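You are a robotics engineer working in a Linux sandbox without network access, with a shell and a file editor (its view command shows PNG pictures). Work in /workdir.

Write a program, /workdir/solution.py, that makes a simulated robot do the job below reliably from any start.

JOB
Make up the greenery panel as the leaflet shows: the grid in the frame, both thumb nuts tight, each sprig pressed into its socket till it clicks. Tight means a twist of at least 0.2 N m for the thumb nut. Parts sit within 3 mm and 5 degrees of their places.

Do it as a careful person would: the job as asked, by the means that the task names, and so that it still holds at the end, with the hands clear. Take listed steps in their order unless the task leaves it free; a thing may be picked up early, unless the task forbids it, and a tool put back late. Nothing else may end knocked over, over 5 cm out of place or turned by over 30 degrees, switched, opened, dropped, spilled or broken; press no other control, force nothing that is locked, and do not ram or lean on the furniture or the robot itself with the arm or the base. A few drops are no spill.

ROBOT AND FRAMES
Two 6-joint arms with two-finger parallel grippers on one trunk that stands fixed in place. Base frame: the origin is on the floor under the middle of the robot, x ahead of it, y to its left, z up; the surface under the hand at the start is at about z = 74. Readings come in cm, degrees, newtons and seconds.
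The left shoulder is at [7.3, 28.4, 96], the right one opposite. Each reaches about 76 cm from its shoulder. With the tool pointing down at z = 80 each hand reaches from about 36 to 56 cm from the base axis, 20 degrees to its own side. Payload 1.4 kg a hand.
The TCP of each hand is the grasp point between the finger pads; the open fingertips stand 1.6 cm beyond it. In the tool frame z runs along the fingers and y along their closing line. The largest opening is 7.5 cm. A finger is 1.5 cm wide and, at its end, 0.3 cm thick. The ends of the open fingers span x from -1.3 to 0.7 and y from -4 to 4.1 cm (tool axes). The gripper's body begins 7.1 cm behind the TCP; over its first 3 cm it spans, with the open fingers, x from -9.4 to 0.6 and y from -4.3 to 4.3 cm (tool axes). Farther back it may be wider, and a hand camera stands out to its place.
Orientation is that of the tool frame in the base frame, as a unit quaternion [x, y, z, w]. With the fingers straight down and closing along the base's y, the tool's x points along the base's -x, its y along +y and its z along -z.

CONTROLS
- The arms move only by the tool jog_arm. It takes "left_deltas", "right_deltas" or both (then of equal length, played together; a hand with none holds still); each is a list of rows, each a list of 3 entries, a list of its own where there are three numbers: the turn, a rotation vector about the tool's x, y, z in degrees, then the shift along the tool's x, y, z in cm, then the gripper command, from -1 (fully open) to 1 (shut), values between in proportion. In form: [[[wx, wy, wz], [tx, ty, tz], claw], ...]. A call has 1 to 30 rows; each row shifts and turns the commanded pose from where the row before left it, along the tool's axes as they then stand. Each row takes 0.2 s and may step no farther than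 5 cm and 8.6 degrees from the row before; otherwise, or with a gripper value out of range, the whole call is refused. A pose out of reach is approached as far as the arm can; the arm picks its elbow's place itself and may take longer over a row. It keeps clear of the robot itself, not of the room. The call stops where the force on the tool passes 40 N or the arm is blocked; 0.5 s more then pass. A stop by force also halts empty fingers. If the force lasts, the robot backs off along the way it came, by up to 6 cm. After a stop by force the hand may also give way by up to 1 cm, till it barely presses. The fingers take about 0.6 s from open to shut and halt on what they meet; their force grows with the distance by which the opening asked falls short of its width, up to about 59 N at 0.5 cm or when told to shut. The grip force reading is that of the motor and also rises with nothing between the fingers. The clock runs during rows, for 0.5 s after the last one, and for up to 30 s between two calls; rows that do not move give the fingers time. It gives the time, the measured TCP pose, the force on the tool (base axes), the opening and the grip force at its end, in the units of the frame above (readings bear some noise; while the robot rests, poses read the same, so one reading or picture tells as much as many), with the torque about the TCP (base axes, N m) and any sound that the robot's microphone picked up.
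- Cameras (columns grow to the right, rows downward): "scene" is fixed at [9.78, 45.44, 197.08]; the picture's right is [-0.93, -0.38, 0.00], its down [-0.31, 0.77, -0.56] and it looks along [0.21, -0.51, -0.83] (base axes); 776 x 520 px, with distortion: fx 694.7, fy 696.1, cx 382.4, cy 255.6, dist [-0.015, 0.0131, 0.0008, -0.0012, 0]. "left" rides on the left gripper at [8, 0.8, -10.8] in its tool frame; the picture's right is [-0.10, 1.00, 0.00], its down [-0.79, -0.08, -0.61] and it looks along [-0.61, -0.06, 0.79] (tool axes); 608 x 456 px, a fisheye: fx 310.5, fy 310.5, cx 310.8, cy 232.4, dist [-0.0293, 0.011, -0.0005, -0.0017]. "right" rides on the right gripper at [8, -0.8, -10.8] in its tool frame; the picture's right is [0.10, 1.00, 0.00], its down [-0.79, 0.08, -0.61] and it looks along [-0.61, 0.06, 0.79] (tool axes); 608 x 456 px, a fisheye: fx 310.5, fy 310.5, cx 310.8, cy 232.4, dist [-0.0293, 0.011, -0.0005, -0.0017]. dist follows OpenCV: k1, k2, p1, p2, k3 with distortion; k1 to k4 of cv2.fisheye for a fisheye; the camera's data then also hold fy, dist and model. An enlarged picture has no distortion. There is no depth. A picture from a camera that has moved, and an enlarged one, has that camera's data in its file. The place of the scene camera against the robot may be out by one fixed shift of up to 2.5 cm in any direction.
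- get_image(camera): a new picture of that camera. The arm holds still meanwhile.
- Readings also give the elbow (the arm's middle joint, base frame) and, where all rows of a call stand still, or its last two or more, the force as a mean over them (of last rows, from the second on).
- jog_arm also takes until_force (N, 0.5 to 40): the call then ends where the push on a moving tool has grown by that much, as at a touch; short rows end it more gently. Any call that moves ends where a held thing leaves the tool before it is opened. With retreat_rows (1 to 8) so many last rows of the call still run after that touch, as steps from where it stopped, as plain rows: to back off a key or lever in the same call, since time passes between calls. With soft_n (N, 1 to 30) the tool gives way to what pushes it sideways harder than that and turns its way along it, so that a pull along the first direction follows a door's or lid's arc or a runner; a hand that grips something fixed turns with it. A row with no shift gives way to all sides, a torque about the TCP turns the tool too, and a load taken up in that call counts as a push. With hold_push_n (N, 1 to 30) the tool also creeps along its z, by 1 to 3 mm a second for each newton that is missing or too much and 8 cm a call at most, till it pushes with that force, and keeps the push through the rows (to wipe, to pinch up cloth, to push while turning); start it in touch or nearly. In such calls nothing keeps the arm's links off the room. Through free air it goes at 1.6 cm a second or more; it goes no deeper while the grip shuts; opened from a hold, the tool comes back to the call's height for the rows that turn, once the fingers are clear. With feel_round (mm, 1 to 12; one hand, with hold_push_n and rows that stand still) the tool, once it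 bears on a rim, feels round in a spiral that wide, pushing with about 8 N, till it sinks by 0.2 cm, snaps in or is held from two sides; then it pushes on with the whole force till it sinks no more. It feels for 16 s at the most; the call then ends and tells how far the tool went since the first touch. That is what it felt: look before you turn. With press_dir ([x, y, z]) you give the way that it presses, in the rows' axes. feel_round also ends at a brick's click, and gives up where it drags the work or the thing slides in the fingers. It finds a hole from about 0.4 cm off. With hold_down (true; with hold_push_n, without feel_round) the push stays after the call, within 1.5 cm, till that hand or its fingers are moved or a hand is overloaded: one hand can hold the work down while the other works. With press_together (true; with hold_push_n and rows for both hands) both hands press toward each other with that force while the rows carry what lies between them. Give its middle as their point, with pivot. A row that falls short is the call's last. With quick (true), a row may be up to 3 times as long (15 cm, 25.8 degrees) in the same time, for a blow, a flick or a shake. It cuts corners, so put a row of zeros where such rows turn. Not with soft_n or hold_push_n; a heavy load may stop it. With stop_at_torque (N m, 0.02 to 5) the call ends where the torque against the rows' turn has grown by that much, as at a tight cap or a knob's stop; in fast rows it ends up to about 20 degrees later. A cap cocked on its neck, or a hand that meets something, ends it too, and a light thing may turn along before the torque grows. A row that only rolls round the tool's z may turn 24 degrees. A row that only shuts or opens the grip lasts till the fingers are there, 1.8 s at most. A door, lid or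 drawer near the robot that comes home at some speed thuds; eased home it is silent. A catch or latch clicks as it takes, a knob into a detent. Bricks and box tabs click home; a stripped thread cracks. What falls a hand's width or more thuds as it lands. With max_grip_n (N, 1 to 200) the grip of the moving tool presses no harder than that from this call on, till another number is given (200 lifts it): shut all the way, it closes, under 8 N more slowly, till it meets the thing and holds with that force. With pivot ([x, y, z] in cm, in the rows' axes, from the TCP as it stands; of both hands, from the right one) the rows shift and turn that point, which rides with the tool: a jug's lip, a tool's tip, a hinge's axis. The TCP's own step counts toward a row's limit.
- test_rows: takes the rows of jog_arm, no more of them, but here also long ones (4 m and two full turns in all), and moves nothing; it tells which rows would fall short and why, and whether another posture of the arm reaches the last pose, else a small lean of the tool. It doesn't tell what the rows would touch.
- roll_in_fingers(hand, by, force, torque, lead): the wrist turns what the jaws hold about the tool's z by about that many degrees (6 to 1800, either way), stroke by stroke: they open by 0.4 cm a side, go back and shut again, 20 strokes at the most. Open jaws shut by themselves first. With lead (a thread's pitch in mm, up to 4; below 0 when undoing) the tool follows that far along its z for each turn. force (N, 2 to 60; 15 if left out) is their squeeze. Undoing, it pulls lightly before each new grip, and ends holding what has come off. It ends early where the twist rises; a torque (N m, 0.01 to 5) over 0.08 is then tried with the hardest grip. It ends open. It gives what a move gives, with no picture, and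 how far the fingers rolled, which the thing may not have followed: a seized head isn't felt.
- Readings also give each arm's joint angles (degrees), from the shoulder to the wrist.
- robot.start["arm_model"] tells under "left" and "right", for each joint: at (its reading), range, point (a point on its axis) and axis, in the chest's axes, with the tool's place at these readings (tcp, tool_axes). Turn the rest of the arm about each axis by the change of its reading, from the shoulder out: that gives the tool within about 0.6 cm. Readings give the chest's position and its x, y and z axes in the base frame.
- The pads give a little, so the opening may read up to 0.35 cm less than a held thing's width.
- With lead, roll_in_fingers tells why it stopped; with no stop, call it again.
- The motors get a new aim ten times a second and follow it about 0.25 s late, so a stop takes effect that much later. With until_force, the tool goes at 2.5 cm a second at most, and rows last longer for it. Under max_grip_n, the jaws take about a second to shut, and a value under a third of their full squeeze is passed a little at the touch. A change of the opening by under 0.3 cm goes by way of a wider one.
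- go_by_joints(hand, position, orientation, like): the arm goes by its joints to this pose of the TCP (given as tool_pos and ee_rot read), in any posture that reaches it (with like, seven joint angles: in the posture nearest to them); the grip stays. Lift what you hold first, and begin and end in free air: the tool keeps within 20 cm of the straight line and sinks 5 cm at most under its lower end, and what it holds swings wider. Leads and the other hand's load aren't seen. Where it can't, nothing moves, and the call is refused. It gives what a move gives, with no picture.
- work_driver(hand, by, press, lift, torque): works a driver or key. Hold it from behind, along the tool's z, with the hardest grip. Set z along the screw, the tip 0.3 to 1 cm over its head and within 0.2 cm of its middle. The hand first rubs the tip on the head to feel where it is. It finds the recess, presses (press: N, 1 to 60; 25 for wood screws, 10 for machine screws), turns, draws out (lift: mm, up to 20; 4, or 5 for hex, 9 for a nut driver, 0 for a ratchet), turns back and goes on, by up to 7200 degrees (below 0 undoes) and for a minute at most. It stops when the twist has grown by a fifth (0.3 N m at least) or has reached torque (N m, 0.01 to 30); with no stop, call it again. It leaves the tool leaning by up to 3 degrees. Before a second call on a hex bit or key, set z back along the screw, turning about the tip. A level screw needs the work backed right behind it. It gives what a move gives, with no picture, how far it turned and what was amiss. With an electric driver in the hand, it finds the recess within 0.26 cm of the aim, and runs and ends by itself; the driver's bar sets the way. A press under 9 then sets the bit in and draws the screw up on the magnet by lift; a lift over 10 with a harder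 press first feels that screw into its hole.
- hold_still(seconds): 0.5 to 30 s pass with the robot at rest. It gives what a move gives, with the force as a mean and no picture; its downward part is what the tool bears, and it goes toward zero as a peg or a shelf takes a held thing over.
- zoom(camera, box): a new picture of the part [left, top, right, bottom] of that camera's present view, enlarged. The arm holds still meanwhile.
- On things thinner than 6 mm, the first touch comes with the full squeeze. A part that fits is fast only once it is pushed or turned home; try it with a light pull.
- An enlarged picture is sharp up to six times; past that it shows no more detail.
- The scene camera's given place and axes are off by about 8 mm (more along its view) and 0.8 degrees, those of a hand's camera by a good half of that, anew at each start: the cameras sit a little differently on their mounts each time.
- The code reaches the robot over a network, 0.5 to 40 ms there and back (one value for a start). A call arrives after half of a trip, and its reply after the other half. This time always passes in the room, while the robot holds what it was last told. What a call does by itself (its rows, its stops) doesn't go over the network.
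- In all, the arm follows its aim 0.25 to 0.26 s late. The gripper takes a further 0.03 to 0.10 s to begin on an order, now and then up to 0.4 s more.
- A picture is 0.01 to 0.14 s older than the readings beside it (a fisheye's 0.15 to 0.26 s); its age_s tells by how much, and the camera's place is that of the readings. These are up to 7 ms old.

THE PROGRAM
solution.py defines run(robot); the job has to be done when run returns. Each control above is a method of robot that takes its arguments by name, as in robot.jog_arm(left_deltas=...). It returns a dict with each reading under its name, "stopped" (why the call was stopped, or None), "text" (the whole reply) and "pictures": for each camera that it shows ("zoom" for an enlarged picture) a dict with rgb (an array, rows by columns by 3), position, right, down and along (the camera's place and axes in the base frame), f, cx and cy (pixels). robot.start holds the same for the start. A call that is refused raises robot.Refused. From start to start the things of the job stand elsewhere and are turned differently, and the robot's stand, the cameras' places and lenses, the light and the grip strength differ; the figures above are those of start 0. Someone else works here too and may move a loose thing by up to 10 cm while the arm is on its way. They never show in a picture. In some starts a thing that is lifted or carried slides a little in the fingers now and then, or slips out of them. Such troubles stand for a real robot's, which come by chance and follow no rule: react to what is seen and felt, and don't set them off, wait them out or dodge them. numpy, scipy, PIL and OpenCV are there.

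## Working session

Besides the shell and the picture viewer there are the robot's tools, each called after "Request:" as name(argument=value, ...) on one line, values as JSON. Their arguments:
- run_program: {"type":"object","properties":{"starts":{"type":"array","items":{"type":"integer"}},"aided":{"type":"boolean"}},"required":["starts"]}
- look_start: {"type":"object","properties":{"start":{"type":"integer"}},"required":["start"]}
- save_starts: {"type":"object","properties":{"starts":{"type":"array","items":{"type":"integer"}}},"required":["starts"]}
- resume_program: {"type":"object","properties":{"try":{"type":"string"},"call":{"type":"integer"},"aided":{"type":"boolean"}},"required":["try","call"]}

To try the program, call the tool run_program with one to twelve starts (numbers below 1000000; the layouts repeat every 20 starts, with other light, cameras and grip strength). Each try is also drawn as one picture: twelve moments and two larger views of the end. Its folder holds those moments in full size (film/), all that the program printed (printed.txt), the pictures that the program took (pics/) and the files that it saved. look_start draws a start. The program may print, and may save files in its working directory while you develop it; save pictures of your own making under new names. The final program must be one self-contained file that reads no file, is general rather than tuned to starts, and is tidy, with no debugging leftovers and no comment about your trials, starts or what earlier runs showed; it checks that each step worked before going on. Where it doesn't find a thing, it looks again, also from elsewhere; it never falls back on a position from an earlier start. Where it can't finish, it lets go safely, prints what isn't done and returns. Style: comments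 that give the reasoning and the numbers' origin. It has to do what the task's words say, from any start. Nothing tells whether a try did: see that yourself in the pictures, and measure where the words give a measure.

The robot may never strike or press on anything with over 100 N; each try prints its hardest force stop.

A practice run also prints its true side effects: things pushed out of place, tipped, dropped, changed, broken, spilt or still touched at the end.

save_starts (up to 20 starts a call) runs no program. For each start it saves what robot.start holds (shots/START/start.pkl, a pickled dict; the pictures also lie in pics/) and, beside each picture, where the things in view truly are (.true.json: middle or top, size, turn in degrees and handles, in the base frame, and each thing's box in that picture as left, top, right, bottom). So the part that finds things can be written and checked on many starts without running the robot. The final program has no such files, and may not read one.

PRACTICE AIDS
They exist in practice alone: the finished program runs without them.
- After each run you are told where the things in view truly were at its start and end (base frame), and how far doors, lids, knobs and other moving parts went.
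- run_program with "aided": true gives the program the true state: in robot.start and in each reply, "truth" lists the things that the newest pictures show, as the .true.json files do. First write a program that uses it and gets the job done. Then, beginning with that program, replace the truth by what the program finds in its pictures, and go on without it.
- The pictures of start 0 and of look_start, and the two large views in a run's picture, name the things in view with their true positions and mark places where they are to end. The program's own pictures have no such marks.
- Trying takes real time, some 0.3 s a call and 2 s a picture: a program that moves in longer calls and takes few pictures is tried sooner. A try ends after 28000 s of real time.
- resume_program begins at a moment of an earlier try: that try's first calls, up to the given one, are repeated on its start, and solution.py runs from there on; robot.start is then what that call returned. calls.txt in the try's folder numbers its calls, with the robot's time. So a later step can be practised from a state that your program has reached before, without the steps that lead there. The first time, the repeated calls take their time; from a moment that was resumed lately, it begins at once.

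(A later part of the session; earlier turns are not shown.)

Request:
run_program(starts=[80,81,82,83,84,85,86,89,90,91,92,93])

```text
start 80: the program ran to its end; ended at 1497 s after 918 calls; force stops 0; side effects: none; picture: runs/040_start80/film.png
truly, at the start (base frame, cm): lattice grid middle [33.5, 7.9, 74.9], turned 166.0 degrees; thumb nut middle [52.9, -20.1, 75.0], turned -101.0 degrees; thumb nut middle [45.5, -8.5, 75.0], turned -46.0 degrees; boxwood sprig middle [19.4, -61.2, 76.7], turned 84.0 degrees; purple flower sprig middle [40.7, -46.0, 76.0], turned -112.0 degrees; yellow grass sprig middle [23.2, -24.3, 76.7], turned 147.0 degrees; boxwood sprig middle [43.3, -56.3, 77.1], turned -90.0 degrees; yellow grass sprig middle [43.1, -63.9, 76.7], turned 93.0 degrees; white flower sprig middle [17.7, -51.4, 76.7], turned -16.0 degrees; yellow grass sprig middle [55.3, -51.9, 76.7], turned 165.0 degrees; boxwood sprig middle [22.5, -35.9, 76.7], turned 11.0 degrees; yellow grass sprig middle [27.8, -68.4, 76.8], turned 0.0 degrees; purple flower sprig middle [55.0, -61.3, 76.7], turned 136.0 degrees; boxwood sprig middle [53.0, -42.7, 76.7], turned -97.0 degrees; purple tier middle [25.7, -75.0, 76.5], turned -90.0 degrees; sprig holder middle [35.2, -53.0, 74.8], turned -90.0 degrees
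truly, at the end (base frame, cm): lattice grid middle [39.2, -27.9, 75.8], turned 90.0 degrees; thumb nut middle [39.2, -16.7, 76.7], turned -79.0 degrees; thumb nut middle [39.1, -39.1, 76.7], turned -43.0 degrees; boxwood sprig middle [45.2, -17.7, 78.3], turned -126.0 degrees; purple flower sprig middle [33.3, -31.2, 78.2], turned 18.0 degrees; yellow grass sprig middle [39.2, -21.1, 78.3], turned 27.0 degrees; boxwood sprig middle [33.2, -38.0, 78.3], turned 80.0 degrees; yellow grass sprig middle [39.2, -34.7, 78.3], turned 142.0 degrees; white flower sprig middle [39.2, -27.9, 78.3], turned -167.0 degrees; yellow grass sprig middle [33.3, -24.4, 78.3], turned 173.0 degrees; boxwood sprig middle [45.0, -38.1, 78.3], turned 120.0 degrees; yellow grass sprig middle [45.1, -31.3, 78.3], turned -53.0 degrees; purple flower sprig middle [45.1, -24.5, 78.3], turned 136.0 degrees; boxwood sprig middle [33.4, -17.6, 78.3], turned -87.0 degrees; brown box right back ear middle [21.5, 46.0, 74.1], turned to 0.0 degrees (shut 90.0, open 0.0); brown box right lid wing middle [22.5, 34.9, 74.1], turned to 0.0 degrees (shut 90.0, open 0.0)
truly, parts that move: brown box lid flap turns from 90 (shut) to 0 (open) degrees: 0 at the start, 0 to 0 on the way, 0 at the end; brown box lid turns from 90 (shut) to 0 (open) degrees: 0 at the start, 0 to 0 on the way, 0 at the end; brown box right back ear turns from 90 (shut) to 0 (open) degrees: 0 at the start, 0 to 0 on the way, 0 at the end; brown box right lid wing turns from 90 (shut) to 0 (open) degrees: 0 at the start, 0 to 0 on the way, 0 at the end
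purple sprig 2: the purple sprig does not click
The panel is made up.

start 81: the program ran to its end; ended at 1277 s after 740 calls; force stops 0; side effects: none; picture: runs/040_start81/film.png
truly, at the start (base frame, cm): lattice grid middle [36.9, 7.1, 74.9], turned -143.0 degrees; thumb nut middle [21.0, -45.9, 75.0], turned 174.0 degrees; thumb nut middle [57.3, -31.0, 75.0], turned -90.0 degrees; boxwood sprig middle [34.5, -58.0, 76.7], turned -152.0 degrees; purple flower sprig middle [36.0, -43.3, 76.8], turned -135.0 degrees; yellow grass sprig middle [26.7, -44.7, 77.1], turned -90.0 degrees; boxwood sprig middle [58.2, -58.5, 76.7], turned 65.0 degrees; yellow grass sprig middle [42.9, -51.3, 77.1], turned -90.0 degrees; white flower sprig middle [25.8, -20.1, 76.7], turned 79.0 degrees; yellow grass sprig middle [64.7, -45.8, 76.7], turned -45.0 degrees; boxwood sprig middle [26.7, -51.3, 77.1], turned -90.0 degrees; yellow grass sprig middle [27.1, -28.3, 76.7], turned -141.0 degrees; purple flower sprig middle [49.4, -59.2, 76.7], turned 111.0 degrees; boxwood sprig middle [55.8, -42.7, 76.7], turned 60.0 degrees; sprig holder middle [40.2, -48.0, 74.8], turned -90.0 degrees; wall frame middle [44.2, -23.0, 75.3], turned -90.0 degrees
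truly, at the end (base frame, cm): lattice grid middle [44.2, -22.9, 75.8], turned 89.0 degrees; thumb nut middle [44.3, -11.8, 76.7], turned -53.0 degrees; thumb nut middle [44.1, -34.2, 76.7], turned -167.0 degrees; boxwood sprig middle [50.2, -12.8, 78.3], turned -22.0 degrees; purple flower sprig middle [38.2, -26.2, 78.3], turned 1.0 degrees; yellow grass sprig middle [44.2, -16.1, 78.3], turned 79.0 degrees; boxwood sprig middle [38.1, -33.0, 78.3], turned 164.0 degrees; yellow grass sprig middle [38.3, -19.4, 78.3], turned 0.0 degrees; white flower sprig middle [44.2, -22.9, 78.3], turned 60.0 degrees; yellow grass sprig middle [44.1, -29.7, 78.3], turned -55.0 degrees; boxwood sprig middle [38.4, -12.6, 78.3], turned 30.0 degrees; yellow grass sprig middle [50.0, -26.4, 78.3], turned -51.0 degrees; purple flower sprig middle [50.1, -19.6, 78.3], turned -159.0 degrees; boxwood sprig middle [49.9, -33.2, 78.3], turned 40.0 degrees; brown box right lid wing middle [27.5, 39.9, 74.1], turned to 0.0 degrees (shut 90.0, open 0.0); brown box right back ear middle [26.5, 51.0, 74.1], turned to 0.0 degrees (shut 90.0, open 0.0)
truly, parts that move: brown box lid flap turns from 90 (shut) to 0 (open) degrees: 0 at the start, 0 to 0 on the way, 0 at the end; brown box right lid wing turns from 90 (shut) to 0 (open) degrees: 0 at the start, 0 to 0 on the way, 0 at the end; brown box right back ear turns from 90 (shut) to 0 (open) degrees: 0 at the start, 0 to 0 on the way, 0 at the end
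The panel is made up.

start 82: the program ran to its end; ended at 1299 s after 795 calls; force stops 0; side effects: none; picture: runs/040_start82/film.png
truly, at the start (base frame, cm): lattice grid middle [47.6, 14.5, 74.9], turned 4.0 degrees; thumb nut middle [25.6, -16.8, 75.0], turned 49.0 degrees; thumb nut middle [26.8, -30.5, 75.0], turned 127.0 degrees; boxwood sprig middle [34.9, -57.5, 76.7], turned 102.0 degrees; purple flower sprig middle [25.1, -59.4, 76.7], turned -110.0 degrees; yellow grass sprig middle [30.7, -23.5, 76.7], turned -174.0 degrees; boxwood sprig middle [58.2, -38.5, 76.7], turned -91.0 degrees; yellow grass sprig middle [22.5, -44.6, 76.7], turned -154.0 degrees; white flower sprig middle [36.4, -42.0, 76.7], turned 114.0 degrees; yellow grass sprig middle [57.6, -46.4, 76.7], turned -77.0 degrees; boxwood sprig middle [26.7, -51.3, 77.1], turned -90.0 degrees; yellow grass sprig middle [23.6, -36.6, 76.7], turned 12.0 degrees; purple flower sprig middle [47.9, -58.7, 76.7], turned 26.0 degrees; boxwood sprig middle [59.7, -52.9, 76.7], turned -4.0 degrees; sprig holder middle [40.2, -48.0, 74.8], turned -90.0 degrees; wall frame middle [44.2, -23.0, 75.3], turned -90.0 degrees
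truly, at the end (base frame, cm): lattice grid middle [44.2, -23.0, 75.8], turned -91.0 degrees; thumb nut middle [44.1, -34.2, 76.7], turned 49.0 degrees; thumb nut middle [44.3, -11.8, 76.7], turned -140.0 degrees; boxwood sprig middle [50.2, -12.9, 78.3], turned -129.0 degrees; purple flower sprig middle [38.3, -26.4, 78.3], turned -9.0 degrees; yellow grass sprig middle [38.4, -19.6, 78.3], turned -134.0 degrees; boxwood sprig middle [50.1, -33.3, 78.3], turned -21.0 degrees; yellow grass sprig middle [44.3, -16.2, 78.3], turned 36.0 degrees; white flower sprig middle [44.2, -23.0, 78.3], turned 164.0 degrees; yellow grass sprig middle [44.2, -29.8, 78.3], turned -136.0 degrees; boxwood sprig middle [38.4, -12.8, 78.3], turned 20.0 degrees; yellow grass sprig middle [50.1, -26.5, 78.3], turned -19.0 degrees; purple flower sprig middle [50.2, -19.7, 78.3], turned 116.0 degrees; boxwood sprig middle [38.3, -33.2, 78.3], turned 115.0 degrees; brown box right lid wing middle [27.5, 39.9, 74.1], turned to 0.0 degrees (shut 90.0, open 0.0); brown box lid middle [37.2, 40.2, 74.1], turned to 0.0 degrees (shut 90.0, open 0.0)
truly, parts that move: brown box lid flap turns from 90 (shut) to 0 (open) degrees: 0 at the start, 0 to 0 on the way, 0 at the end; brown box right lid wing turns from 90 (shut) to 0 (open) degrees: 0 at the start, 0 to 0 on the way, 0 at the end; brown box lid turns from 90 (shut) to 0 (open) degrees: 0 at the start, 0 to 0 on the way, 0 at the end; brown box left lid wing turns from 90 (shut) to 0 (open) degrees: 0 at the start, 0 to 0 on the way, 0 at the end; brown box back wall turns from 90 (shut) to 0 (open) degrees: -0 at the start, -0 to -0 on the way, -0 at the end; brown box right back ear turns from 90 (shut) to 0 (open) degrees: 0 at the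 start, 0 to 0 on the way, 0 at the end
The panel is made up.

start 83: the program ran to its end; ended at 1320 s after 793 calls; force stops 0; side effects: none; picture: runs/040_start83/film.png
truly, at the start (base frame, cm): lattice grid middle [47.7, 7.2, 74.9], turned 1.0 degrees; thumb nut middle [39.6, -9.7, 75.0], turned -117.0 degrees; thumb nut middle [28.9, -33.5, 75.0], turned -34.0 degrees; boxwood sprig middle [44.3, -64.9, 76.7], turned -80.0 degrees; purple flower sprig middle [37.6, -46.9, 76.2], turned 36.0 degrees; yellow grass sprig middle [30.8, -47.0, 76.7], turned -117.0 degrees; boxwood sprig middle [29.7, -39.6, 76.7], turned 114.0 degrees; yellow grass sprig middle [62.6, -63.4, 76.7], turned 127.0 degrees; white flower sprig middle [34.8, -20.9, 76.7], turned -106.0 degrees; yellow grass sprig middle [70.1, -54.7, 76.7], turned -46.0 degrees; boxwood sprig middle [30.1, -27.8, 76.7], turned 99.0 degrees; yellow grass sprig middle [42.5, -56.3, 77.1], turned -90.0 degrees; purple flower sprig middle [37.8, -63.3, 76.7], turned 95.0 degrees; boxwood sprig middle [28.8, -62.2, 76.7], turned -160.0 degrees; purple tier middle [35.7, -75.0, 76.5], turned -90.0 degrees; sprig holder middle [45.2, -53.0, 74.8], turned -90.0 degrees
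truly, at the end (base frame, cm): lattice grid middle [49.3, -28.0, 75.8], turned -91.0 degrees; thumb nut middle [49.3, -16.8, 76.7], turned -44.0 degrees; thumb nut middle [49.1, -39.2, 76.7], turned -21.0 degrees; boxwood sprig middle [43.3, -38.1, 78.3], turned 70.0 degrees; purple flower sprig middle [55.2, -24.6, 78.3], turned 46.0 degrees; yellow grass sprig middle [55.1, -31.4, 78.3], turned 3.0 degrees; boxwood sprig middle [55.3, -17.8, 78.3], turned -146.0 degrees; yellow grass sprig middle [49.3, -21.2, 78.3], turned 127.0 degrees; white flower sprig middle [49.3, -28.0, 78.3], turned -76.0 degrees; yellow grass sprig middle [43.4, -24.5, 78.3], turned 53.0 degrees; boxwood sprig middle [43.5, -17.7, 78.3], turned 149.0 degrees; yellow grass sprig middle [49.2, -34.8, 78.3], turned 0.0 degrees; purple flower sprig middle [43.3, -31.3, 78.3], turned -106.0 degrees; boxwood sprig middle [55.1, -38.2, 78.3], turned -10.0 degrees; brown box right back ear middle [31.5, 46.0, 74.1], turned to 0.0 degrees (shut 90.0, open 0.0); brown box right lid wing middle [32.5, 34.9, 74.1], turned to 0.0 degrees (shut 90.0, open 0.0)
truly, parts that move: brown box lid flap turns from 90 (shut) to 0 (open) degrees: 0 at the start, 0 to 0 on the way, 0 at the end; brown box right lid wing turns from 90 (shut) to 0 (open) degrees: 0 at the start, 0 to 0 on the way, 0 at the end; brown box lid turns from 90 (shut) to 0 (open) degrees: 0 at the start, 0 to 0 on the way, 0 at the end; brown box back wall turns from 90 (shut) to 0 (open) degrees: -0 at the start, -0 to -0 on the way, -0 at the end; brown box right side turns from 90 (shut) to 0 (open) degrees: -0 at the start, -0 to -0 on the way, -0 at the end; brown box right back ear turns from 90 (shut) to 0 (open) degrees: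 0 at the start, 0 to 0 on the way, 0 at the end
The panel is made up.

start 84: the program did not end by itself; ended at 42 s after 42 calls; force stops 0; side effects: none; picture: runs/040_start84/film.png
truly, at the start (base frame, cm): lattice grid middle [47.8, 20.0, 74.9], turned -2.0 degrees; thumb nut middle [27.7, 4.4, 75.0], turned -120.0 degrees; thumb nut middle [28.7, -15.1, 75.0], turned 155.0 degrees; boxwood sprig middle [32.1, -36.3, 77.1], turned -90.0 degrees; purple flower sprig middle [42.9, -29.7, 77.1], turned -90.0 degrees; yellow grass sprig middle [24.3, -38.0, 76.7], turned -32.0 degrees; boxwood sprig middle [48.3, -36.3, 77.1], turned -90.0 degrees; yellow grass sprig middle [31.9, -26.4, 76.7], turned 3.0 degrees; white flower sprig middle [23.5, -23.0, 76.7], turned -16.0 degrees; yellow grass sprig middle [57.0, -36.0, 76.7], turned 29.0 degrees; boxwood sprig middle [34.8, -45.3, 76.7], turned 178.0 degrees; yellow grass sprig middle [37.5, -36.3, 77.1], turned -90.0 degrees; purple flower sprig middle [46.5, -43.8, 76.7], turned -71.0 degrees; boxwood sprig middle [48.3, -29.7, 77.1], turned -90.0 degrees; sprig holder middle [40.2, -33.0, 74.8], turned -90.0 degrees; wall frame middle [44.2, -8.0, 75.3], turned -90.0 degrees
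truly, at the end (base frame, cm): lattice grid middle [47.8, 20.0, 74.9], turned -2.0 degrees; thumb nut middle [27.7, 4.4, 75.0], turned -120.0 degrees; thumb nut middle [28.7, -15.1, 75.0], turned 155.0 degrees; boxwood sprig middle [32.1, -36.3, 77.1], turned -90.0 degrees; purple flower sprig middle [42.9, -29.7, 77.1], turned -90.0 degrees; yellow grass sprig middle [24.3, -38.0, 76.7], turned -32.0 degrees; boxwood sprig middle [48.3, -36.3, 77.1], turned -90.0 degrees; yellow grass sprig middle [31.9, -26.4, 76.7], turned 3.0 degrees; white flower sprig middle [23.5, -23.0, 76.7], turned -16.0 degrees; yellow grass sprig middle [57.0, -36.0, 76.7], turned 29.0 degrees; boxwood sprig middle [34.8, -45.3, 76.7], turned 178.0 degrees; yellow grass sprig middle [37.5, -36.3, 77.1], turned -90.0 degrees; purple flower sprig middle [46.5, -43.8, 76.7], turned -71.0 degrees; boxwood sprig middle [48.3, -29.7, 77.1], turned -90.0 degrees; brown box right lid wing middle [27.5, 54.9, 74.1], turned to 0.0 degrees (shut 90.0, open 0.0); purple tier middle [30.7, -55.0, 76.5], turned -90.0 degrees
truly, parts that move: brown box lid flap turns from 90 (shut) to 0 (open) degrees: 0 at the start, 0 to 0 on the way, 0 at the end; brown box right lid wing turns from 90 (shut) to 0 (open) degrees: 0 at the start, 0 to 0 on the way, 0 at the end

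start 85: the program ran to its end; ended at 1268 s after 779 calls; force stops 0; side effects: none; picture: runs/040_start85/film.png
truly, at the start (base frame, cm): lattice grid middle [40.8, 16.5, 74.9], turned -1.0 degrees; thumb nut middle [24.3, 3.8, 75.0], turned 56.0 degrees; thumb nut middle [26.3, -12.1, 75.0], turned -153.0 degrees; boxwood sprig middle [32.1, -41.3, 77.1], turned -90.0 degrees; purple flower sprig middle [27.8, -19.9, 76.7], turned 27.0 degrees; yellow grass sprig middle [26.9, -49.9, 76.7], turned -20.0 degrees; boxwood sprig middle [62.0, -45.2, 76.7], turned 88.0 degrees; yellow grass sprig middle [42.7, -43.6, 76.7], turned -54.0 degrees; white flower sprig middle [37.5, -34.7, 77.1], turned -90.0 degrees; yellow grass sprig middle [56.5, -36.2, 76.7], turned 167.0 degrees; boxwood sprig middle [24.0, -29.7, 76.7], turned 170.0 degrees; yellow grass sprig middle [34.1, -49.7, 76.7], turned 66.0 degrees; purple flower sprig middle [32.1, -34.7, 77.1], turned -90.0 degrees; boxwood sprig middle [44.9, -32.1, 76.7], turned -112.0 degrees; sprig holder middle [40.2, -38.0, 74.8], turned -90.0 degrees; wall frame middle [44.2, -13.0, 75.3], turned -90.0 degrees
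truly, at the end (base frame, cm): lattice grid middle [44.2, -13.0, 75.8], turned -91.0 degrees; thumb nut middle [44.1, -24.2, 76.7], turned -60.0 degrees; thumb nut middle [44.3, -1.8, 76.7], turned -92.0 degrees; boxwood sprig middle [38.2, -23.1, 78.3], turned -100.0 degrees; purple flower sprig middle [50.2, -9.6, 78.3], turned 87.0 degrees; yellow grass sprig middle [44.3, -6.2, 78.3], turned 160.0 degrees; boxwood sprig middle [38.5, -2.7, 78.3], turned 129.0 degrees; yellow grass sprig middle [44.1, -19.8, 78.3], turned 35.0 degrees; white flower sprig middle [44.2, -13.0, 78.3], turned -129.0 degrees; yellow grass sprig middle [38.4, -9.5, 78.3], turned -142.0 degrees; boxwood sprig middle [50.0, -23.2, 78.3], turned -100.0 degrees; yellow grass sprig middle [50.1, -16.4, 78.3], turned -164.0 degrees; purple flower sprig middle [38.3, -16.3, 78.3], turned -80.0 degrees; boxwood sprig middle [50.3, -2.8, 78.3], turned 28.0 degrees; brown box right lid wing middle [27.5, 49.9, 74.1], turned to 0.0 degrees (shut 90.0, open 0.0); brown box lid flap middle [37.2, 40.0, 74.1], turned to 0.0 degrees (shut 90.0, open 0.0)
truly, parts that move: brown box lid flap turns from 90 (shut) to 0 (open) degrees: 0 at the start, 0 to 0 on the way, 0 at the end; brown box right lid wing turns from 90 (shut) to 0 (open) degrees: 0 at the start, 0 to 0 on the way, 0 at the end
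The panel is made up.

start 86: the program ran to its end; ended at 1220 s after 735 calls; force stops 0; side effects: none; picture: runs/040_start86/film.png
truly, at the start (base frame, cm): lattice grid middle [33.3, 9.9, 74.9], turned 77.0 degrees; thumb nut middle [30.8, -34.1, 75.0], turned -83.0 degrees; thumb nut middle [27.7, -11.3, 75.0], turned -160.0 degrees; boxwood sprig middle [31.8, -48.6, 77.1], turned -92.0 degrees; purple flower sprig middle [42.8, -42.3, 77.1], turned -92.0 degrees; yellow grass sprig middle [30.0, -23.9, 76.7], turned -118.0 degrees; boxwood sprig middle [62.4, -55.2, 76.7], turned -146.0 degrees; yellow grass sprig middle [25.0, -34.8, 76.7], turned 88.0 degrees; white flower sprig middle [31.5, -56.0, 76.7], turned -107.0 degrees; yellow grass sprig middle [52.5, -54.0, 76.7], turned 85.0 degrees; boxwood sprig middle [23.2, -56.3, 76.7], turned 155.0 degrees; yellow grass sprig middle [39.0, -57.5, 76.7], turned -174.0 degrees; purple flower sprig middle [32.0, -42.0, 77.1], turned -92.0 degrees; boxwood sprig middle [48.2, -42.5, 77.1], turned -92.0 degrees; sprig holder middle [40.0, -45.5, 74.8], turned -92.0 degrees; wall frame middle [44.2, -23.0, 75.3], turned -90.0 degrees
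truly, at the end (base frame, cm): lattice grid middle [44.2, -23.0, 75.8], turned 90.0 degrees; thumb nut middle [44.1, -34.2, 76.7], turned -91.0 degrees; thumb nut middle [44.3, -11.8, 76.7], turned -107.0 degrees; boxwood sprig middle [50.1, -12.8, 78.3], turned -51.0 degrees; purple flower sprig middle [50.1, -19.6, 78.3], turned -121.0 degrees; yellow grass sprig middle [38.3, -19.6, 78.3], turned -99.0 degrees; boxwood sprig middle [38.2, -33.2, 78.3], turned -66.0 degrees; yellow grass sprig middle [44.2, -16.2, 78.3], turned -123.0 degrees; white flower sprig middle [44.2, -23.0, 78.3], turned 53.0 degrees; yellow grass sprig middle [44.1, -29.8, 78.3], turned -136.0 degrees; boxwood sprig middle [50.0, -33.2, 78.3], turned -66.0 degrees; yellow grass sprig middle [50.0, -26.4, 78.3], turned -35.0 degrees; purple flower sprig middle [38.2, -26.4, 78.3], turned 178.0 degrees; boxwood sprig middle [38.3, -12.8, 78.3], turned -62.0 degrees; brown box right lid wing middle [27.5, 39.9, 74.1], turned to 0.0 degrees (shut 90.0, open 0.0); brown box right back ear middle [26.5, 51.0, 74.1], turned to 0.0 degrees (shut 90.0, open 0.0)
truly, parts that move: brown box lid flap turns from 90 (shut) to 0 (open) degrees: 0 at the start, 0 to 0 on the way, 0 at the end; brown box right lid wing turns from 90 (shut) to 0 (open) degrees: 0 at the start, 0 to 0 on the way, 0 at the end; brown box lid turns from 90 (shut) to 0 (open) degrees: 0 at the start, 0 to 0 on the way, 0 at the end; brown box left lid wing turns from 90 (shut) to 0 (open) degrees: 0 at the start, 0 to 0 on the way, 0 at the end; brown box back wall turns from 90 (shut) to 0 (open) degrees: -0 at the start, -0 to -0 on the way, -0 at the end; brown box right back ear turns from 90 (shut) to 0 (open) degrees: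 0 at the start, 0 to 0 on the way, 0 at the end
The panel is made up.

start 89: the program ran to its end; ended at 1315 s after 792 calls; force stops 0; side effects: none; picture: runs/040_start89/film.png
truly, at the start (base frame, cm): lattice grid middle [39.3, 23.4, 74.9], turned 7.0 degrees; thumb nut middle [24.4, -4.1, 75.0], turned 35.0 degrees; thumb nut middle [30.9, -10.5, 75.0], turned 115.0 degrees; boxwood sprig middle [32.1, -31.3, 77.1], turned -90.0 degrees; purple flower sprig middle [45.5, -22.4, 76.7], turned 71.0 degrees; yellow grass sprig middle [24.7, -27.6, 76.6], turned 114.0 degrees; boxwood sprig middle [51.4, -33.6, 76.7], turned 102.0 degrees; yellow grass sprig middle [42.9, -31.3, 77.1], turned -90.0 degrees; white flower sprig middle [41.6, -38.9, 76.7], turned -156.0 degrees; yellow grass sprig middle [53.7, -24.7, 77.1], turned -90.0 degrees; boxwood sprig middle [23.2, -39.0, 76.7], turned -46.0 degrees; yellow grass sprig middle [66.3, -25.0, 76.7], turned 87.0 degrees; purple flower sprig middle [34.1, -21.9, 76.7], turned 142.0 degrees; boxwood sprig middle [33.0, -38.6, 76.7], turned -110.0 degrees; sprig holder middle [40.2, -28.0, 74.8], turned -90.0 degrees; wall frame middle [44.2, -3.0, 75.3], turned -90.0 degrees
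truly, at the end (base frame, cm): lattice grid middle [44.2, -3.0, 75.8], turned -91.0 degrees; thumb nut middle [44.3, 8.1, 76.7], turned 58.0 degrees; thumb nut middle [44.1, -14.3, 76.7], turned 98.0 degrees; boxwood sprig middle [38.1, -13.1, 78.3], turned 80.0 degrees; purple flower sprig middle [38.2, -6.3, 78.3], turned 151.0 degrees; yellow grass sprig middle [50.0, -6.5, 78.3], turned 96.0 degrees; boxwood sprig middle [38.5, 7.3, 78.3], turned 62.0 degrees; yellow grass sprig middle [44.1, -9.8, 78.3], turned 50.0 degrees; white flower sprig middle [44.2, -3.0, 78.3], turned -6.0 degrees; yellow grass sprig middle [38.3, 0.5, 78.3], turned -99.0 degrees; boxwood sprig middle [50.3, 7.1, 78.3], turned 134.0 degrees; yellow grass sprig middle [44.3, 3.8, 78.3], turned 127.0 degrees; purple flower sprig middle [50.1, 0.3, 78.3], turned 42.0 degrees; boxwood sprig middle [49.9, -13.3, 78.3], turned 10.0 degrees; purple tier middle [30.7, -50.0, 76.5], turned -90.0 degrees; brown box lid flap middle [37.2, 50.0, 74.1], turned to 0.0 degrees (shut 90.0, open 0.0)
truly, parts that move: brown box lid flap turns from 90 (shut) to 0 (open) degrees: 0 at the start, 0 to 0 on the way, 0 at the end; brown box right lid wing turns from 90 (shut) to 0 (open) degrees: 0 at the start, 0 to 0 on the way, 0 at the end
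The panel is made up.

start 90: the program ran to its end; ended at 1326 s after 794 calls; force stops 0; side effects: none; picture: runs/040_start90/film.png
truly, at the start (base frame, cm): lattice grid middle [43.7, 23.2, 74.9], turned 128.0 degrees; thumb nut middle [36.0, -13.5, 75.0], turned -134.0 degrees; thumb nut middle [31.0, 1.2, 75.0], turned 153.0 degrees; boxwood sprig middle [37.1, -36.3, 77.1], turned -90.0 degrees; purple flower sprig middle [31.5, -23.3, 76.7], turned 9.0 degrees; yellow grass sprig middle [43.4, -44.7, 76.7], turned -101.0 degrees; boxwood sprig middle [53.3, -36.3, 77.1], turned -90.0 degrees; yellow grass sprig middle [50.9, -26.0, 76.0], turned 68.0 degrees; white flower sprig middle [42.5, -29.7, 77.1], turned -90.0 degrees; yellow grass sprig middle [58.7, -29.7, 77.1], turned -90.0 degrees; boxwood sprig middle [27.5, -30.9, 76.7], turned -120.0 degrees; yellow grass sprig middle [42.5, -36.3, 77.1], turned -90.0 degrees; purple flower sprig middle [55.0, -43.5, 76.7], turned 142.0 degrees; boxwood sprig middle [65.1, -34.3, 76.7], turned -109.0 degrees; sprig holder middle [45.2, -33.0, 74.8], turned -90.0 degrees; wall frame middle [49.2, -8.0, 75.3], turned -90.0 degrees
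truly, at the end (base frame, cm): lattice grid middle [49.3, -8.0, 75.8], turned 90.0 degrees; thumb nut middle [49.1, -19.3, 76.7], turned -180.0 degrees; thumb nut middle [49.3, 3.1, 76.7], turned -125.0 degrees; boxwood sprig middle [43.3, -18.2, 78.3], turned 70.0 degrees; purple flower sprig middle [55.2, -4.7, 78.3], turned 139.0 degrees; yellow grass sprig middle [55.1, -11.5, 78.3], turned 19.0 degrees; boxwood sprig middle [43.5, 2.2, 78.3], turned 49.0 degrees; yellow grass sprig middle [43.4, -4.6, 78.3], turned -16.0 degrees; white flower sprig middle [49.3, -8.0, 78.3], turned -100.0 degrees; yellow grass sprig middle [49.3, -1.2, 78.3], turned -59.0 degrees; boxwood sprig middle [55.3, 2.1, 78.3], turned 19.0 degrees; yellow grass sprig middle [49.2, -14.8, 78.3], turned -30.0 degrees; purple flower sprig middle [43.3, -11.4, 78.3], turned -88.0 degrees; boxwood sprig middle [55.1, -18.3, 78.3], turned -79.0 degrees; brown box right lid wing middle [32.5, 54.9, 74.1], turned to 0.0 degrees (shut 90.0, open 0.0); purple tier middle [35.7, -55.0, 76.5], turned -90.0 degrees
truly, parts that move: brown box lid flap turns from 90 (shut) to 0 (open) degrees: 0 at the start, 0 to 0 on the way, 0 at the end; brown box right lid wing turns from 90 (shut) to 0 (open) degrees: 0 at the start, 0 to 0 on the way, 0 at the end
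The panel is made up.

start 91: the program ran to its end; ended at 2201 s after 1352 calls; force stops 0; side effects: none; picture: runs/040_start91/film.png
truly, at the start (base frame, cm): lattice grid middle [45.6, 4.1, 74.9], turned 134.0 degrees; thumb nut middle [25.4, -14.1, 75.0], turned -124.0 degrees; thumb nut middle [62.9, -43.4, 75.0], turned 126.0 degrees; boxwood sprig middle [32.1, -58.8, 76.7], turned -109.0 degrees; purple flower sprig middle [61.5, -66.6, 76.7], turned -63.0 degrees; yellow grass sprig middle [32.7, -20.0, 76.7], turned 53.0 degrees; boxwood sprig middle [53.3, -56.3, 77.1], turned -90.0 degrees; yellow grass sprig middle [32.5, -41.2, 76.7], turned -96.0 degrees; white flower sprig middle [54.0, -65.0, 76.7], turned 26.0 degrees; yellow grass sprig middle [65.3, -57.0, 76.7], turned 37.0 degrees; boxwood sprig middle [47.0, -64.4, 76.7], turned -96.0 degrees; yellow grass sprig middle [42.5, -56.3, 77.1], turned -90.0 degrees; purple flower sprig middle [30.1, -28.3, 76.7], turned 74.0 degrees; boxwood sprig middle [39.0, -45.8, 76.2], turned 145.0 degrees; purple tier middle [35.7, -75.0, 76.5], turned -90.0 degrees; sprig holder middle [45.2, -53.0, 74.8], turned -90.0 degrees
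truly, at the end (base frame, cm): lattice grid middle [49.3, -28.0, 75.8], turned -90.0 degrees; thumb nut middle [49.2, -16.7, 76.7], turned 172.0 degrees; thumb nut middle [49.3, -39.1, 76.7], turned 74.0 degrees; boxwood sprig middle [43.4, -17.8, 78.3], turned -152.0 degrees; purple flower sprig middle [43.4, -31.4, 78.3], turned 26.0 degrees; yellow grass sprig middle [55.2, -31.3, 78.3], turned 123.0 degrees; boxwood sprig middle [40.3, -2.0, 76.2], turned 31.0 degrees; yellow grass sprig middle [49.3, -21.2, 78.3], turned 55.0 degrees; white flower sprig middle [49.3, -28.0, 78.3], turned 17.0 degrees; yellow grass sprig middle [43.4, -24.6, 78.3], turned 28.0 degrees; boxwood sprig middle [55.2, -17.7, 78.3], turned -6.0 degrees; yellow grass sprig middle [52.6, -34.6, 77.7], turned 161.0 degrees; purple flower sprig middle [55.2, -24.5, 78.3], turned -155.0 degrees; boxwood sprig middle [55.2, -38.1, 78.3], turned 134.0 degrees; brown box right back ear middle [31.5, 46.0, 74.1], turned to 0.0 degrees (shut 90.0, open 0.0); brown box right lid wing middle [32.5, 34.9, 74.1], turned to 0.0 degrees (shut 90.0, open 0.0)
truly, parts that move: brown box lid flap turns from 90 (shut) to 0 (open) degrees: 0 at the start, 0 to 0 on the way, 0 at the end; brown box right lid wing turns from 90 (shut) to 0 (open) degrees: 0 at the start, 0 to 0 on the way, 0 at the end; brown box lid turns from 90 (shut) to 0 (open) degrees: 0 at the start, 0 to 0 on the way, 0 at the end; brown box right side turns from 90 (shut) to 0 (open) degrees: -0 at the start, -0 to -0 on the way, -0 at the end; brown box right back ear turns from 90 (shut) to 0 (open) degrees: 0 at the start, 0 to 0 on the way, 0 at the end
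boxwood sprig 3: what the right hand held has slipped out
boxwood sprig 4: a boxwood sprig slipped out of the fingers
boxwood sprig 4: the boxwood sprig does not go into place
boxwood sprig 4: the boxwood sprig does not click
aborted

start 92: the program ran to its end; ended at 1896 s after 1261 calls; force stops 0; side effects: sprig box3 on the floor; picture: runs/040_start92/film.png
truly, at the start (base frame, cm): lattice grid middle [41.6, 8.6, 74.9], turned -29.0 degrees; thumb nut middle [35.8, -21.7, 75.0], turned -167.0 degrees; thumb nut middle [41.9, -9.6, 75.0], turned -95.0 degrees; boxwood sprig middle [63.9, -42.8, 76.7], turned -23.0 degrees; purple flower sprig middle [30.0, -21.3, 76.7], turned 2.0 degrees; yellow grass sprig middle [25.9, -39.5, 76.7], turned -128.0 degrees; boxwood sprig middle [44.4, -62.7, 76.7], turned 180.0 degrees; yellow grass sprig middle [51.3, -66.0, 76.7], turned 52.0 degrees; white flower sprig middle [62.8, -33.4, 76.7], turned -171.0 degrees; yellow grass sprig middle [32.9, -63.7, 76.7], turned 94.0 degrees; boxwood sprig middle [33.5, -41.9, 76.7], turned -152.0 degrees; yellow grass sprig middle [28.7, -54.7, 76.7], turned -135.0 degrees; purple flower sprig middle [65.5, -64.2, 76.7], turned -155.0 degrees; boxwood sprig middle [68.0, -55.4, 76.7], turned -139.0 degrees; wall frame middle [49.2, -28.0, 75.3], turned -90.0 degrees; sprig holder middle [45.2, -53.0, 74.8], turned -90.0 degrees
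truly, at the end (base frame, cm): lattice grid middle [49.2, -28.0, 75.8], turned 90.0 degrees; thumb nut middle [49.1, -39.2, 76.7], turned 144.0 degrees; thumb nut middle [49.2, -16.8, 76.7], turned -38.0 degrees; boxwood sprig middle [55.0, -38.2, 78.3], turned -14.0 degrees; purple flower sprig middle [55.1, -24.6, 78.3], turned 52.0 degrees; yellow grass sprig middle [49.2, -34.8, 78.3], turned 66.0 degrees; boxwood sprig middle [55.2, -17.8, 78.3], turned -60.0 degrees; yellow grass sprig middle [49.3, -21.2, 78.3], turned 152.0 degrees; white flower sprig middle [49.2, -28.0, 78.3], turned -111.0 degrees; yellow grass sprig middle [43.3, -24.6, 78.3], turned -66.0 degrees; boxwood sprig middle [16.5, -90.1, 2.2], turned 96.0 degrees; yellow grass sprig middle [55.1, -31.4, 78.3], turned 6.0 degrees; purple flower sprig middle [43.3, -31.4, 78.3], turned -134.0 degrees; boxwood sprig middle [43.4, -17.8, 78.3], turned -129.0 degrees; brown box right back ear middle [31.5, 46.0, 74.1], turned to 0.0 degrees (shut 90.0, open 0.0); brown box right lid wing middle [32.5, 34.9, 74.1], turned to 0.0 degrees (shut 90.0, open 0.0)
truly, parts that move: brown box right lid wing turns from 90 (shut) to 0 (open) degrees: 0 at the start, 0 to 0 on the way, 0 at the end; brown box lid turns from 90 (shut) to 0 (open) degrees: 0 at the start, 0 to 0 on the way, 0 at the end; brown box right back ear turns from 90 (shut) to 0 (open) degrees: 0 at the start, 0 to 0 on the way, 0 at the end; brown box lid flap turns from 90 (shut) to 0 (open) degrees: 0 at the start, 0 to 0 on the way, 0 at the end; brown box back wall turns from 90 (shut) to 0 (open) degrees: -0 at the start, -0 to -0 on the way, -0 at the end; brown box right side turns from 90 (shut) to 0 (open) degrees: -0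 at the start, -0 to -0 on the way, -0 at the end
boxwood sprig 1: what the right hand held has slipped out
boxwood sprig 1: a boxwood sprig is nowhere to be seen
boxwood sprig 4: a boxwood sprig is nowhere to be seen
boxwood sprig 4: a boxwood sprig is nowhere to be seen
boxwood sprig 4: a boxwood sprig is nowhere to be seen
boxwood sprig 4: a boxwood sprig is nowhere to be seen
boxwood sprig 4: a boxwood sprig is nowhere to be seen
boxwood sprig 4: a boxwood sprig is nowhere to be seen
Not done: boxwood sprig 4

start 93: the program did not end by itself; ended at 65 s after 48 calls; force stops 0; side effects: none; picture: runs/040_start93/film.png
truly, at the start (base frame, cm): lattice grid middle [47.9, 8.0, 74.9], turned -5.0 degrees; thumb nut middle [29.4, -30.6, 75.0], turned -27.0 degrees; thumb nut middle [30.3, -7.3, 75.0], turned -119.0 degrees; boxwood sprig middle [32.1, -51.3, 77.1], turned -90.0 degrees; purple flower sprig middle [36.7, -58.4, 76.7], turned -52.0 degrees; yellow grass sprig middle [55.1, -53.6, 76.7], turned -22.0 degrees; boxwood sprig middle [56.1, -44.4, 76.7], turned 102.0 degrees; yellow grass sprig middle [27.5, -58.9, 76.7], turned 57.0 degrees; white flower sprig middle [39.4, -42.1, 76.7], turned -101.0 degrees; yellow grass sprig middle [55.1, -60.7, 76.7], turned 21.0 degrees; boxwood sprig middle [26.4, -22.6, 76.7], turned -55.0 degrees; yellow grass sprig middle [37.5, -51.3, 77.1], turned -90.0 degrees; purple flower sprig middle [30.1, -42.3, 76.7], turned -5.0 degrees; boxwood sprig middle [58.4, -32.7, 76.7], turned 111.0 degrees; sprig holder middle [40.2, -48.0, 74.8], turned -90.0 degrees; wall frame middle [44.2, -23.0, 75.3], turned -90.0 degrees
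truly, at the end (base frame, cm): lattice grid middle [47.9, 8.0, 74.9], turned -5.0 degrees; thumb nut middle [29.4, -30.6, 75.0], turned -27.0 degrees; thumb nut middle [30.3, -7.3, 75.0], turned -119.0 degrees; boxwood sprig middle [32.1, -51.3, 77.1], turned -90.0 degrees; purple flower sprig middle [36.7, -58.4, 76.7], turned -52.0 degrees; yellow grass sprig middle [55.1, -53.6, 76.7], turned -22.0 degrees; boxwood sprig middle [56.1, -44.4, 76.7], turned 102.0 degrees; yellow grass sprig middle [27.5, -58.9, 76.7], turned 57.0 degrees; white flower sprig middle [39.4, -42.1, 76.7], turned -101.0 degrees; yellow grass sprig middle [55.1, -60.7, 76.7], turned 21.0 degrees; boxwood sprig middle [26.4, -22.6, 76.7], turned -55.0 degrees; yellow grass sprig middle [37.5, -51.3, 77.1], turned -90.0 degrees; purple flower sprig middle [30.1, -42.3, 76.7], turned -5.0 degrees; boxwood sprig middle [58.4, -32.7, 76.7], turned 111.0 degrees; wall frame middle [44.2, -23.0, 75.3], turned -90.0 degrees; brown box right lid wing middle [27.5, 39.9, 74.1], turned to 0.0 degrees (shut 90.0, open 0.0)
truly, parts that move: brown box lid flap turns from 90 (shut) to 0 (open) degrees: 0 at the start, 0 to 0 on the way, 0 at the end; brown box right lid wing turns from 90 (shut) to 0 (open) degrees: 0 at the start, 0 to 0 on the way, 0 at the end; brown box lid turns from 90 (shut) to 0 (open) degrees: 0 at the start, 0 to 0 on the way, 0 at the end; brown box back wall turns from 90 (shut) to 0 (open) degrees: -0 at the start, -0 to -0 on the way, -0 at the end; brown box right back ear turns from 90 (shut) to 0 (open) degrees: 0 at the start, 0 to 0 on the way, 0 at the end
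```

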